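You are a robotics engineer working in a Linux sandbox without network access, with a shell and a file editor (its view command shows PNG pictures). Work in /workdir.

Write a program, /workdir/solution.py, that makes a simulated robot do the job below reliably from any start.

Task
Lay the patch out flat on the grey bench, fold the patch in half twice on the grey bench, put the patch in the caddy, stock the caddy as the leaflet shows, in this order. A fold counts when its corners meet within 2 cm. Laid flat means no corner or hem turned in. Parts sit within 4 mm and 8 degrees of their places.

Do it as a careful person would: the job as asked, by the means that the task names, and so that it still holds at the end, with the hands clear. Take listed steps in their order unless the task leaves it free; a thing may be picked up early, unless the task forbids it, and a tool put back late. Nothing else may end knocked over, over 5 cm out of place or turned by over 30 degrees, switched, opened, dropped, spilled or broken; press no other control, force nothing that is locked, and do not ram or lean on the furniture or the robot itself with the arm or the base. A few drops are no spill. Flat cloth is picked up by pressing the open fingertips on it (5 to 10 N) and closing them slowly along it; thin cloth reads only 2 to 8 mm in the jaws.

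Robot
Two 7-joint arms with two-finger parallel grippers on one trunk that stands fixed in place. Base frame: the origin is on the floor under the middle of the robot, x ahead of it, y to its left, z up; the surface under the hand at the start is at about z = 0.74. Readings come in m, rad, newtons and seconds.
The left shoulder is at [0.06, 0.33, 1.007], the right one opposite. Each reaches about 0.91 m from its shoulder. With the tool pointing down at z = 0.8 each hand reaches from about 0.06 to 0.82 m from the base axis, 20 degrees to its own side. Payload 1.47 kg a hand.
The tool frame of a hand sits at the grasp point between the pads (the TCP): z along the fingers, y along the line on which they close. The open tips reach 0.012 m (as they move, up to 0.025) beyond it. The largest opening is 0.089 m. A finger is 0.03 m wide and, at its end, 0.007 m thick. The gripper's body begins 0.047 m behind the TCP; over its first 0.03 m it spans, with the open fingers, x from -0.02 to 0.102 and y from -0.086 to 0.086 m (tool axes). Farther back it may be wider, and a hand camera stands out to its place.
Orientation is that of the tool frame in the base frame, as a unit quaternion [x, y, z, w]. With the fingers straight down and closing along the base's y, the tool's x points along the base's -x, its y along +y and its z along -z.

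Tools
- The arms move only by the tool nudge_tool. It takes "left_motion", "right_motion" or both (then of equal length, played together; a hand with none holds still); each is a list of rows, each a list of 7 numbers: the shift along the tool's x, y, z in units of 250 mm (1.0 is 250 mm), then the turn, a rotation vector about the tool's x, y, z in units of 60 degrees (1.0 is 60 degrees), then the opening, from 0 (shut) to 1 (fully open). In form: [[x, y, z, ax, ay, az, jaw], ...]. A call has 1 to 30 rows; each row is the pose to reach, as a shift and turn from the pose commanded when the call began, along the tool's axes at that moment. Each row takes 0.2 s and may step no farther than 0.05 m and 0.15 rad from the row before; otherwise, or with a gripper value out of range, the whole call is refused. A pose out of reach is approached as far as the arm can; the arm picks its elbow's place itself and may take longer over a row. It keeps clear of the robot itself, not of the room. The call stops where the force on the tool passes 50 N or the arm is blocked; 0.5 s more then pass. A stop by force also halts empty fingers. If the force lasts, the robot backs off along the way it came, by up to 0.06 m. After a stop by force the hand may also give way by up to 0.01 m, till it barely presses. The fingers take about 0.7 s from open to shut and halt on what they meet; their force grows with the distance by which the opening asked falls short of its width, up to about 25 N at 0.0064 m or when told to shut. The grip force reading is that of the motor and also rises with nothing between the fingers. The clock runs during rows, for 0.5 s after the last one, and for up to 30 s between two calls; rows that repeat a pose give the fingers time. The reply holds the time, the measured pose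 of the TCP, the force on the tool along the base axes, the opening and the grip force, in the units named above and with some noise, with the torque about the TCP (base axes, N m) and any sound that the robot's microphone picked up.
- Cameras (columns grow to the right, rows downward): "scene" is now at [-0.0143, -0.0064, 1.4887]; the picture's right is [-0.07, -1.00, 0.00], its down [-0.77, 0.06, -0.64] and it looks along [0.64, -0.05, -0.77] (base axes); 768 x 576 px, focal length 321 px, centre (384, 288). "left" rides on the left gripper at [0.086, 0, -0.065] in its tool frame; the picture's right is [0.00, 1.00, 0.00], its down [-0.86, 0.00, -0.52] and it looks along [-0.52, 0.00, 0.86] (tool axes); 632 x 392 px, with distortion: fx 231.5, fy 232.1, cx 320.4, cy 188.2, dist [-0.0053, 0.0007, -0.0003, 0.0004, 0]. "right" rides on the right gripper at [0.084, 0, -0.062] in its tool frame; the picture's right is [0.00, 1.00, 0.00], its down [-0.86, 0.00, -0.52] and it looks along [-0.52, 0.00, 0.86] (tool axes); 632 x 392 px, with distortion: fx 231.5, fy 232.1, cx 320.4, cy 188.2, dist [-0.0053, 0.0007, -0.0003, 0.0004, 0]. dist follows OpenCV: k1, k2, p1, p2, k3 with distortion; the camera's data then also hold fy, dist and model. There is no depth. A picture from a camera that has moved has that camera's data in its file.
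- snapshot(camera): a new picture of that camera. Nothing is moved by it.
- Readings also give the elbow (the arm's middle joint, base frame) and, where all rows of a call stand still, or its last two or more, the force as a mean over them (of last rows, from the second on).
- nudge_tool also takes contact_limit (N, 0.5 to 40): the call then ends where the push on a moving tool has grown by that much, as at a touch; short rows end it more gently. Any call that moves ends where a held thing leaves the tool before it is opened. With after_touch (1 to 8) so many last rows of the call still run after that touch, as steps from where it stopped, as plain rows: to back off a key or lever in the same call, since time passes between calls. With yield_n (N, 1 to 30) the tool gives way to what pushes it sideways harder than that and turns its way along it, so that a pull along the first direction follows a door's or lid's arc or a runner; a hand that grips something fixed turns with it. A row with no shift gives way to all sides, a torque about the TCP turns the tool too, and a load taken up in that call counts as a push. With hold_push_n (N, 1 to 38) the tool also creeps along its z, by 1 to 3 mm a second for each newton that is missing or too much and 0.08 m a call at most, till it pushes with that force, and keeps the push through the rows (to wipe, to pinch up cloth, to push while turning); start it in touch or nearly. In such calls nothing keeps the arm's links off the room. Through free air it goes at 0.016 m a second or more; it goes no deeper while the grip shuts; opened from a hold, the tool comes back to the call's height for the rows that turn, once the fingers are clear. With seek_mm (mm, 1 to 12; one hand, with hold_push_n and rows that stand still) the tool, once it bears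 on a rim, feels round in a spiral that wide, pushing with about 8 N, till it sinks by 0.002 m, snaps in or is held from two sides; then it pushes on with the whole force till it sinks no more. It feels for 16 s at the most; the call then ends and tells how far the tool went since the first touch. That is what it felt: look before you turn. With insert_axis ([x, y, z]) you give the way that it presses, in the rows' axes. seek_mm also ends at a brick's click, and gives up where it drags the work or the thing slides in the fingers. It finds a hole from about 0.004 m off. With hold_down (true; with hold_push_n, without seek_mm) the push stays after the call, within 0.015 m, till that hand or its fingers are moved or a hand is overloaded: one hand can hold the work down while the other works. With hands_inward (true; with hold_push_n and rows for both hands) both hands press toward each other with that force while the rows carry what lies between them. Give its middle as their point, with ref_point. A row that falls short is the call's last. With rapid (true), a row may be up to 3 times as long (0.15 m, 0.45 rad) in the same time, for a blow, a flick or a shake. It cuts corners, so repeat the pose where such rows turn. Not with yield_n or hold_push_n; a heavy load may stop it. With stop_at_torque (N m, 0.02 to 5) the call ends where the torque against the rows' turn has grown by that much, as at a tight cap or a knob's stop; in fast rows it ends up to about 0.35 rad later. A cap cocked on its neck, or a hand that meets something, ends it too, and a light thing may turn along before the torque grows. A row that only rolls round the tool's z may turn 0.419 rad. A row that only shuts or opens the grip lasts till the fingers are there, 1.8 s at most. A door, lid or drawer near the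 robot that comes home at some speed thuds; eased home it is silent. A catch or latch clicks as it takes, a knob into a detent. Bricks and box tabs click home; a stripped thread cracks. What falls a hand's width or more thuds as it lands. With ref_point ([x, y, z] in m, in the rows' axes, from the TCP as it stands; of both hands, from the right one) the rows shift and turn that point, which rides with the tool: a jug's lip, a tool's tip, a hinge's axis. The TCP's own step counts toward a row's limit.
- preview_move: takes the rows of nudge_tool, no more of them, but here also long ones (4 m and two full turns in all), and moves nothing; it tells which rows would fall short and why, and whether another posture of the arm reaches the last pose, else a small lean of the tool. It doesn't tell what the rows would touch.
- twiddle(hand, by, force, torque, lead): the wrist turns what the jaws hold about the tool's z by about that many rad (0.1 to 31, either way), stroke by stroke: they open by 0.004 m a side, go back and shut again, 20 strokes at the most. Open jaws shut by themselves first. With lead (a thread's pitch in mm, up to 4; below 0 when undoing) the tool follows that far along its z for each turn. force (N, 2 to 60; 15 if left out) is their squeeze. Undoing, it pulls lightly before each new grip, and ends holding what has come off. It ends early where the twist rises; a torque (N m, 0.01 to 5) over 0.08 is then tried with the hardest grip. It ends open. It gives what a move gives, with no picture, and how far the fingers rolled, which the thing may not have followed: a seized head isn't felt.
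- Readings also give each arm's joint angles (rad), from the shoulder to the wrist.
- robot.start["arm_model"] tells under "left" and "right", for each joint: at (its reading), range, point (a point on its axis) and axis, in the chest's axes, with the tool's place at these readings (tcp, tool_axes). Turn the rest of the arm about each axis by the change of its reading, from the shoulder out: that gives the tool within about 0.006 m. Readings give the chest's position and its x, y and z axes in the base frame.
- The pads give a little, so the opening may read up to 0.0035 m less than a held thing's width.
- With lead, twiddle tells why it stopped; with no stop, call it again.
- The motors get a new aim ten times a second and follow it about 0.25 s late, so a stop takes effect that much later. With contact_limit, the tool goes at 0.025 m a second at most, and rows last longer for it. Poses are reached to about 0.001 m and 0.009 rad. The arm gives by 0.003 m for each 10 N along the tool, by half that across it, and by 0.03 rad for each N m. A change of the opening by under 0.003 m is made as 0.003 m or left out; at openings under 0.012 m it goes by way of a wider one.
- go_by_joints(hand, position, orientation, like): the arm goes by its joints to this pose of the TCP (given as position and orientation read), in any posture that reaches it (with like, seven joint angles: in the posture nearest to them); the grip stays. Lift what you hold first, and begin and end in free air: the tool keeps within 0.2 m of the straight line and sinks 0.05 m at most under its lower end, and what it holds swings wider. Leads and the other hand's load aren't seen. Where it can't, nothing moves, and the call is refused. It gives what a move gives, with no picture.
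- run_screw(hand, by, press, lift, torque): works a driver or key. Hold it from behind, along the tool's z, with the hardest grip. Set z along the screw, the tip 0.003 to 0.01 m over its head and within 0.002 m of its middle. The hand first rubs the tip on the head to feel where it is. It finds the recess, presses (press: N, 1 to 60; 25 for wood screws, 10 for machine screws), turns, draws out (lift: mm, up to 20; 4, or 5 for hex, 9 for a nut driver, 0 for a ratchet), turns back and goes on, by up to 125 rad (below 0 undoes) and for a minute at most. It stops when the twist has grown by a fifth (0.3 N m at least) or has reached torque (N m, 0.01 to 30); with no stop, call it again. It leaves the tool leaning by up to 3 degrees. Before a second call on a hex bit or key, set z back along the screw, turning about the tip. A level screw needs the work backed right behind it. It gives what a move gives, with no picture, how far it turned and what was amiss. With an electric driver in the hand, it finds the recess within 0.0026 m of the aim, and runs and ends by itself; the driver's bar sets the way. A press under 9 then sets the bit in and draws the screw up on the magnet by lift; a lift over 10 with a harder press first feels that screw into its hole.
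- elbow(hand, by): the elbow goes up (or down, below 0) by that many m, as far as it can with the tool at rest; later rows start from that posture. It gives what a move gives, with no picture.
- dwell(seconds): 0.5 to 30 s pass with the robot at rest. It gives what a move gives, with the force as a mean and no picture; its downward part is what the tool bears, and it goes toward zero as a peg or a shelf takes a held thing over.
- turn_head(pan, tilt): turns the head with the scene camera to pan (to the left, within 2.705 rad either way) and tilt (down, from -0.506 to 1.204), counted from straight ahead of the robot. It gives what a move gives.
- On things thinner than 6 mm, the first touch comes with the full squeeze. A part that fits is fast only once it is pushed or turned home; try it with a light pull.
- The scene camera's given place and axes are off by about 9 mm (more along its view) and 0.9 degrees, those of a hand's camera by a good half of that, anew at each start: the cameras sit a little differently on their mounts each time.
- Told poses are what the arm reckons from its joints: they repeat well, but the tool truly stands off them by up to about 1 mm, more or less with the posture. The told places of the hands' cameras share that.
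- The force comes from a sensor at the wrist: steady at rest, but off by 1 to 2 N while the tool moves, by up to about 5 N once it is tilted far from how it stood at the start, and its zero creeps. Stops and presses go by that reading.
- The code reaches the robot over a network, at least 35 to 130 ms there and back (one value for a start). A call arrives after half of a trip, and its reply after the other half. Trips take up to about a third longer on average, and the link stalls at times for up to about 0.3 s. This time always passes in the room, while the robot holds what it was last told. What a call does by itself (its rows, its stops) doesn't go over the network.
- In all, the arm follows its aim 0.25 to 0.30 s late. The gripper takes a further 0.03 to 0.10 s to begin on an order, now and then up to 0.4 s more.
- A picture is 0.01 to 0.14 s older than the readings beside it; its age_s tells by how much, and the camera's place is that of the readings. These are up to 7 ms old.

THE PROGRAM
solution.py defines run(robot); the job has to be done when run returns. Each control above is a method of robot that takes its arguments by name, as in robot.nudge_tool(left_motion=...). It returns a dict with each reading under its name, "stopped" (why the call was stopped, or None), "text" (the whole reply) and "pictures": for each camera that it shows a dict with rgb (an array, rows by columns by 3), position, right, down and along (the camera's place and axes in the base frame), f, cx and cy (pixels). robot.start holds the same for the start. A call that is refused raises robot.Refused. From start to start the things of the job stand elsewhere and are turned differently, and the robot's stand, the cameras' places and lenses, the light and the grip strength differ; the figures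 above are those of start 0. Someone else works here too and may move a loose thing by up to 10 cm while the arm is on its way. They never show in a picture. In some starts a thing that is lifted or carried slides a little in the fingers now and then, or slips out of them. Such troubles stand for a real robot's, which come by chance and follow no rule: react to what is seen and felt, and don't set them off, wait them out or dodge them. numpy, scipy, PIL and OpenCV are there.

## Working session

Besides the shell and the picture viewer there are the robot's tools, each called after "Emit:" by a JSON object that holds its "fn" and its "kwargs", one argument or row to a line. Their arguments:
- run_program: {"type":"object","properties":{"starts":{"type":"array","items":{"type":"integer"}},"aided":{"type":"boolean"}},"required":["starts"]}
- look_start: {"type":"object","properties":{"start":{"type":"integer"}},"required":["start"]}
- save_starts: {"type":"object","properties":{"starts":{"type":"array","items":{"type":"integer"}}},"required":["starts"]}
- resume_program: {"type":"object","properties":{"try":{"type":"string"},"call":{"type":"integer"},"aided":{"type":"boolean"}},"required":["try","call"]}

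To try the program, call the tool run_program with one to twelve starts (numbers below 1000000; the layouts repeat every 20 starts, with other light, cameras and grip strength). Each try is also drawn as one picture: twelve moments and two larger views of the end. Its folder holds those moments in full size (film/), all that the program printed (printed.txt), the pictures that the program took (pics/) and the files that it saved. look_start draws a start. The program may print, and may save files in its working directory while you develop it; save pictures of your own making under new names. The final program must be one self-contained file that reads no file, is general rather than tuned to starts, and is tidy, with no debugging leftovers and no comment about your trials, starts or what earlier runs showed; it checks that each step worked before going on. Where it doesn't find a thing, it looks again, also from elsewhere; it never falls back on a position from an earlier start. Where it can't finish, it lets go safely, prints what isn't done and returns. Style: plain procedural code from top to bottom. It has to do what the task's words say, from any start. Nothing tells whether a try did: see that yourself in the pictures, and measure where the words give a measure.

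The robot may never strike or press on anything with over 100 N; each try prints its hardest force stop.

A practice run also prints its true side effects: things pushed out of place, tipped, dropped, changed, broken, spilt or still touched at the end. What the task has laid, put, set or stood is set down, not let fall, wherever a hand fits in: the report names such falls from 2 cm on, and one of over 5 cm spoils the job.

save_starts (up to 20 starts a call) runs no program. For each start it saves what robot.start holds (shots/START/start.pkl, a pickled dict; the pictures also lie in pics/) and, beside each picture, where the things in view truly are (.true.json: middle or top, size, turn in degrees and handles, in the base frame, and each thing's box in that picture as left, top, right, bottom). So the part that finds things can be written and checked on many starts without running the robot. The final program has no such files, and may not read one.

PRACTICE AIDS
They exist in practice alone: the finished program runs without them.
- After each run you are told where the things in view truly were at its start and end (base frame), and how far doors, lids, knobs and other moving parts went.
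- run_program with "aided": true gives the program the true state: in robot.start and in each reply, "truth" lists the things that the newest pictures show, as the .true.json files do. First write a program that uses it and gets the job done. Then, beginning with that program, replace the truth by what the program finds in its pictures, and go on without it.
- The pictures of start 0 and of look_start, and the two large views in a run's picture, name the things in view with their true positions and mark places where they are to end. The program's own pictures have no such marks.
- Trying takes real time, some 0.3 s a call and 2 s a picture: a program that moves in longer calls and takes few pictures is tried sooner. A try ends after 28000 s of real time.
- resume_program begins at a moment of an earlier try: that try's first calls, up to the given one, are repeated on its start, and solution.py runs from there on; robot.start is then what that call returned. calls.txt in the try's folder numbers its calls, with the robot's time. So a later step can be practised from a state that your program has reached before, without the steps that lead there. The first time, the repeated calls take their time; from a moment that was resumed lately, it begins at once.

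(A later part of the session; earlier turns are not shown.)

View /tmp/c.png

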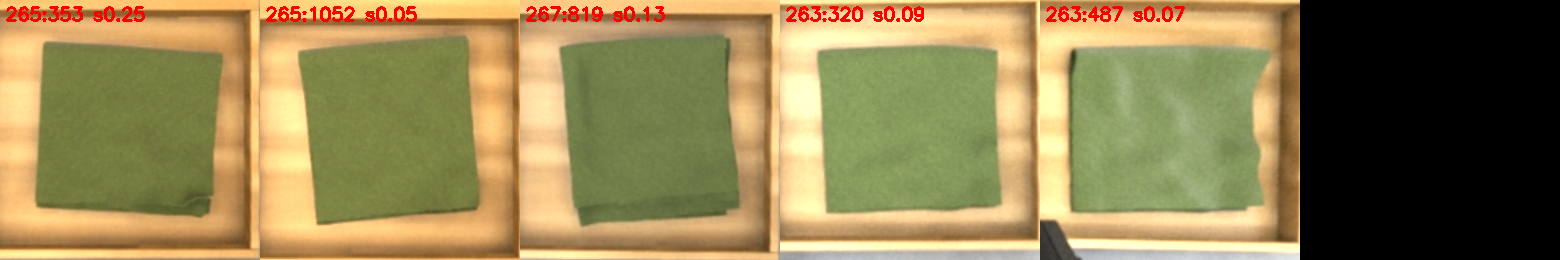

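```bash
cd /workdir; cp solution.py dev/final_058.py; diff dev/final_057.py solution.py; for d in runs/057_* runs/056_*; do echo $d $(ls $d/pics | wc -l) $(stat -c %y $d/pics/* | sort | sed -n '1p;$p' | cut -c12-19) $(stat -c %y $d/calls.txt | cut -c12-19) $(tail -1 $d/calls.txt); done
```

```text
575c575,576
<     """Finds the loose parts: first those that stand plainly on the bench, then those that fell over or into the caddy."""
---
>     """Finds the loose parts: first those that stand plainly on the bench, then those that show faintly, fell over or fell
>     into the caddy. The leaflet's pale edge is not taken for a part."""
588,590c589,592
<                 best = likeliest([found for search in (standing_on, lying_on) for level, where in
<                                   ((0, bench & ~by_leaflet), (0.006, ~bench), (0.016, tray), (RACK_TOP, rack))
<                                   for found in search(cams, name, free & where, level)], 0.4)
---
>                 searches = ((standing_on, free & ~(by_leaflet & (name == "pole splint"))), (lying_on, free & ~by_leaflet))
>                 best = likeliest([found for search, allowed in searches for level, where in
>                                   ((0, bench), (0.006, ~bench), (0.016, tray), (RACK_TOP, rack))
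>                                   for found in search(cams, name, allowed & where, level)], 0.4)
runs/057_start261 122 00:00:00 00:00:00 00:00:00 356 690.3 s go_by_joints
runs/057_start262 120 00:00:00 00:00:00 00:00:00 334 618.9 s go_by_joints
runs/057_start263 164 00:00:00 00:00:00 00:00:00 461 937.4 s go_by_joints
runs/057_start264 316 00:00:00 00:00:00 00:00:00 522 1118.3 s go_by_joints
runs/057_start265 236 00:00:00 00:00:00 00:00:00 1123 2297.1 s go_by_joints
runs/057_start266 120 00:00:00 00:00:00 00:00:00 335 646.1 s go_by_joints
runs/057_start267 228 00:00:00 00:00:00 00:00:00 942 1881.3 s go_by_joints
runs/057_start268 126 00:00:00 00:00:00 00:00:00 368 702.4 s go_by_joints
runs/057_start270 120 00:00:00 00:00:00 00:00:00 338 630.7 s go_by_joints
runs/057_start273 122 00:00:00 00:00:00 00:00:00 381 764.0 s go_by_joints
runs/057_start277 128 00:00:00 00:00:00 00:00:00 406 795.2 s go_by_joints
runs/057_start279 126 00:00:00 00:00:00 00:00:00 387 760.3 s go_by_joints
runs/056_start240 120 00:00:00 00:00:00 00:00:00 342 640.2 s go_by_joints
runs/056_start241 124 00:00:00 00:00:00 00:00:00 400 761.3 s go_by_joints
runs/056_start242 134 00:00:00 00:00:00 00:00:00 509 994.7 s go_by_joints
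runs/056_start244 216 00:00:00 00:00:00 00:00:00 503 984.5 s go_by_joints
runs/056_start245 128 00:00:00 00:00:00 00:00:00 429 889.0 s go_by_joints
runs/056_start246 250 00:00:00 00:00:00 00:00:00 552 1123.7 s go_by_joints
runs/056_start249 164 00:00:00 00:00:00 00:00:00 497 929.8 s go_by_joints
runs/056_start250 160 00:00:00 00:00:00 00:00:00 498 963.4 s go_by_joints
runs/056_start251 120 00:00:00 00:00:00 00:00:00 334 638.2 s go_by_joints
runs/056_start253 156 00:00:00 00:00:00 00:00:00 447 860.5 s go_by_joints
runs/056_start256 136 00:00:00 00:00:00 00:00:00 476 903.6 s go_by_joints
runs/056_start259 118 00:00:00 00:00:00 00:00:00 326 599.3 s go_by_joints
```

Emit:
{"fn": "run_program", "kwargs": {
  "starts": [280,284,289,292,295]
}}

```text
start 280: the program ran to its end; ended at 1247 s after 638 calls; force stops 0; side effects: none; picture: runs/058_start280/film.png
truly, at the start (base frame, m): patch middle [0.494, 0.177, 0.756], its own corners [[0.485, 0.185, 0.741], [0.413, 0.145, 0.766], [0.468, 0.237, 0.756], [0.613, 0.271, 0.742]], 25% lying open; grey bench top [0.675, -0.05, 0.74], turned -90.0 degrees; caddy top [0.493, -0.38, 0.746], turned -90.0 degrees; eyelet tin middle [0.5, -0.199, 0.76], turned 160.0 degrees; needle case middle [0.546, 0.004, 0.771], turned 176.0 degrees; twine spool middle [0.394, -0.042, 0.768], turned -51.0 degrees; beeswax block middle [0.393, 0.045, 0.761], turned 118.0 degrees; pole splint middle [0.388, -0.172, 0.773], turned -68.0 degrees; seam sealer bottle middle [0.526, -0.126, 0.775], turned -56.0 degrees; patch tape roll middle [0.643, -0.086, 0.755], turned -87.0 degrees; caddy middle [0.525, -0.38, 0.762], turned -90.0 degrees
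truly, at the end (base frame, m): patch middle [0.492, -0.39, 0.751], its own corners [[0.414, -0.466, 0.75], [0.417, -0.466, 0.758], [0.416, -0.469, 0.747], [0.412, -0.463, 0.749]], 26% lying open; grey bench top [0.675, -0.05, 0.74], turned -90.0 degrees; caddy top [0.492, -0.38, 0.746], turned -90.0 degrees; eyelet tin middle [0.638, -0.271, 0.766], turned 143.0 degrees; needle case middle [0.638, -0.308, 0.777], turned 172.0 degrees; twine spool middle [0.638, -0.341, 0.774], turned -53.0 degrees; beeswax block middle [0.638, -0.376, 0.767], turned 90.0 degrees; pole splint middle [0.638, -0.404, 0.779], turned -63.0 degrees; seam sealer bottle middle [0.637, -0.436, 0.781], turned -60.0 degrees; patch tape roll middle [0.637, -0.482, 0.779], turned -83.0 degrees; caddy middle [0.524, -0.38, 0.762], turned -90.0 degrees

start 284: the program ran to its end; ended at 826 s after 436 calls; force stops 0; side effects: none; picture: runs/058_start284/film.png
truly, at the start (base frame, m): patch middle [0.528, 0.185, 0.758], its own corners [[0.528, 0.189, 0.741], [0.459, 0.133, 0.754], [0.498, 0.233, 0.784], [0.603, 0.302, 0.741]], 23% lying open; grey bench top [0.625, -0.05, 0.74], turned -90.0 degrees; caddy top [0.443, -0.38, 0.746], turned -90.0 degrees; eyelet tin middle [0.691, -0.098, 0.76], turned 45.0 degrees; needle case middle [0.619, -0.052, 0.771], turned -26.0 degrees; twine spool middle [0.584, 0.004, 0.768], turned -85.0 degrees; beeswax block middle [0.433, -0.172, 0.761], turned 9.0 degrees; pole splint middle [0.511, -0.221, 0.773], turned -88.0 degrees; seam sealer bottle middle [0.305, -0.095, 0.775], turned -106.0 degrees; patch tape roll middle [0.631, -0.184, 0.755], turned 83.0 degrees; caddy middle [0.475, -0.38, 0.762], turned -90.0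 degrees; leaflet middle [0.854, -0.225, 0.873], turned -87.0 degrees
truly, at the end (base frame, m): patch middle [0.446, -0.391, 0.751], its own corners [[0.37, -0.47, 0.748], [0.365, -0.464, 0.752], [0.365, -0.463, 0.75], [0.367, -0.462, 0.748]], 25% lying open; grey bench top [0.625, -0.05, 0.74], turned -90.0 degrees; caddy top [0.444, -0.377, 0.746], turned -90.0 degrees; eyelet tin middle [0.591, -0.269, 0.766], turned 43.0 degrees; needle case middle [0.591, -0.306, 0.777], turned -23.0 degrees; twine spool middle [0.591, -0.34, 0.774], turned -88.0 degrees; beeswax block middle [0.591, -0.375, 0.767], turned -90.0 degrees; pole splint middle [0.59, -0.404, 0.779], turned -92.0 degrees; seam sealer bottle middle [0.59, -0.434, 0.781], turned 179.0 degrees; patch tape roll middle [0.59, -0.48, 0.779], turned 78.0 degrees; caddy middle [0.476, -0.378, 0.762], turned -90.0 degrees

start 289: the program ran to its end; ended at 661 s after 348 calls; force stops 0; side effects: none; picture: runs/058_start289/film.png
truly, at the start (base frame, m): patch middle [0.406, 0.264, 0.759], its own corners [[0.398, 0.271, 0.741], [0.368, 0.184, 0.755], [0.359, 0.314, 0.773], [0.427, 0.409, 0.741]], 24% lying open; grey bench top [0.625, -0.05, 0.74], turned -90.0 degrees; caddy top [0.443, -0.38, 0.746], turned -90.0 degrees; eyelet tin middle [0.615, -0.056, 0.76], turned 145.0 degrees; needle case middle [0.42, 0.044, 0.771], turned 37.0 degrees; twine spool middle [0.404, -0.03, 0.768], turned -22.0 degrees; beeswax block middle [0.299, -0.21, 0.761], turned 158.0 degrees; pole splint middle [0.358, -0.161, 0.773], turned -117.0 degrees; seam sealer bottle middle [0.434, -0.173, 0.775], turned 110.0 degrees; patch tape roll middle [0.517, -0.2, 0.755], turned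 145.0 degrees; caddy middle [0.475, -0.38, 0.762], turned -90.0 degrees
truly, at the end (base frame, m): patch middle [0.434, -0.386, 0.75], its own corners [[0.363, -0.47, 0.747], [0.36, -0.465, 0.749], [0.359, -0.465, 0.75], [0.361, -0.465, 0.753]], 26% lying open; grey bench top [0.625, -0.05, 0.74], turned -90.0 degrees; caddy top [0.443, -0.38, 0.746], turned -90.0 degrees; eyelet tin middle [0.588, -0.271, 0.766], turned 149.0 degrees; needle case middle [0.588, -0.308, 0.777], turned 40.0 degrees; twine spool middle [0.588, -0.342, 0.774], turned -23.0 degrees; beeswax block middle [0.589, -0.377, 0.767], turned 90.0 degrees; pole splint middle [0.588, -0.406, 0.779], turned -176.0 degrees; seam sealer bottle middle [0.588, -0.435, 0.781], turned 107.0 degrees; patch tape roll middle [0.588, -0.482, 0.779], turned 149.0 degrees; caddy middle [0.475, -0.38, 0.762], turned -90.0 degrees

start 292: the program ran to its end; ended at 762 s after 387 calls; force stops 0; side effects: none; picture: runs/058_start292/film.png
truly, at the start (base frame, m): patch middle [0.421, 0.232, 0.757], its own corners [[0.421, 0.234, 0.741], [0.383, 0.136, 0.762], [0.367, 0.252, 0.792], [0.448, 0.387, 0.741]], 25% lying open; grey bench top [0.575, -0.1, 0.74], turned -90.0 degrees; caddy top [0.393, -0.43, 0.746], turned -90.0 degrees; eyelet tin middle [0.331, -0.097, 0.76], turned 73.0 degrees; needle case middle [0.264, -0.209, 0.771], turned 102.0 degrees; twine spool middle [0.47, -0.208, 0.768], turned 116.0 degrees; beeswax block middle [0.404, -0.154, 0.761], turned 130.0 degrees; pole splint middle [0.421, -0.211, 0.773], turned -83.0 degrees; seam sealer bottle middle [0.473, -0.075, 0.775], turned 94.0 degrees; patch tape roll middle [0.539, -0.185, 0.755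], turned -158.0 degrees; caddy middle [0.425, -0.43, 0.762], turned -90.0 degrees; leaflet middle [0.762, -0.351, 0.873], turned -85.0 degrees
truly, at the end (base frame, m): patch middle [0.394, -0.439, 0.75], its own corners [[0.324, -0.523, 0.747], [0.321, -0.52, 0.751], [0.324, -0.522, 0.752], [0.325, -0.519, 0.759]], 26% lying open; grey bench top [0.575, -0.1, 0.74], turned -90.0 degrees; caddy top [0.393, -0.43, 0.746], turned -90.0 degrees; eyelet tin middle [0.539, -0.32, 0.766], turned 2.0 degrees; needle case middle [0.539, -0.358, 0.777], turned 41.0 degrees; twine spool middle [0.539, -0.391, 0.774], turned 49.0 degrees; beeswax block middle [0.539, -0.426, 0.767], turned 90.0 degrees; pole splint middle [0.539, -0.455, 0.779], turned -81.0 degrees; seam sealer bottle middle [0.539, -0.486, 0.781], turned 92.0 degrees; patch tape roll middle [0.539, -0.531, 0.779], turned -154.0 degrees; caddy middle [0.425, -0.43, 0.762], turned -90.0 degrees

start 295: the program ran to its end; ended at 742 s after 391 calls; force stops 0; side effects: none; picture: runs/058_start295/film.png
truly, at the start (base frame, m): patch middle [0.435, 0.308, 0.756], its own corners [[0.423, 0.312, 0.741], [0.374, 0.236, 0.745], [0.407, 0.377, 0.761], [0.5, 0.443, 0.741]], 25% lying open; grey bench top [0.575, -0.05, 0.74], turned -90.0 degrees; caddy top [0.393, -0.38, 0.746], turned -90.0 degrees; eyelet tin middle [0.535, -0.107, 0.76], turned -13.0 degrees; needle case middle [0.405, -0.035, 0.771], turned 114.0 degrees; twine spool middle [0.271, -0.088, 0.768], turned 7.0 degrees; beeswax block middle [0.352, 0.025, 0.761], turned -43.0 degrees; pole splint middle [0.414, -0.08, 0.773], turned -71.0 degrees; seam sealer bottle middle [0.486, 0.025, 0.775], turned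 -8.0 degrees; patch tape roll middle [0.538, -0.199, 0.755], turned -33.0 degrees; caddy middle [0.425, -0.38, 0.762], turned -90.0 degrees; leaflet middle [0.726, -0.319, 0.873], turned -79.0 degrees
truly, at the end (base frame, m): patch middle [0.385, -0.386, 0.75], its own corners [[0.307, -0.464, 0.749], [0.313, -0.466, 0.747], [0.309, -0.466, 0.752], [0.308, -0.465, 0.751]], 25% lying open; grey bench top [0.575, -0.05, 0.74], turned -90.0 degrees; caddy top [0.391, -0.378, 0.746], turned -91.0 degrees; eyelet tin middle [0.54, -0.271, 0.766], turned -10.0 degrees; needle case middle [0.538, -0.308, 0.777], turned 113.0 degrees; twine spool middle [0.538, -0.342, 0.774], turned -74.0 degrees; beeswax block middle [0.538, -0.376, 0.767], turned -90.0 degrees; pole splint middle [0.537, -0.405, 0.779], turned -67.0 degrees; seam sealer bottle middle [0.537, -0.436, 0.781], turned -9.0 degrees; patch tape roll middle [0.535, -0.482, 0.779], turned -29.0 degrees; caddy middle [0.423, -0.378, 0.762], turned -91.0 degrees
```

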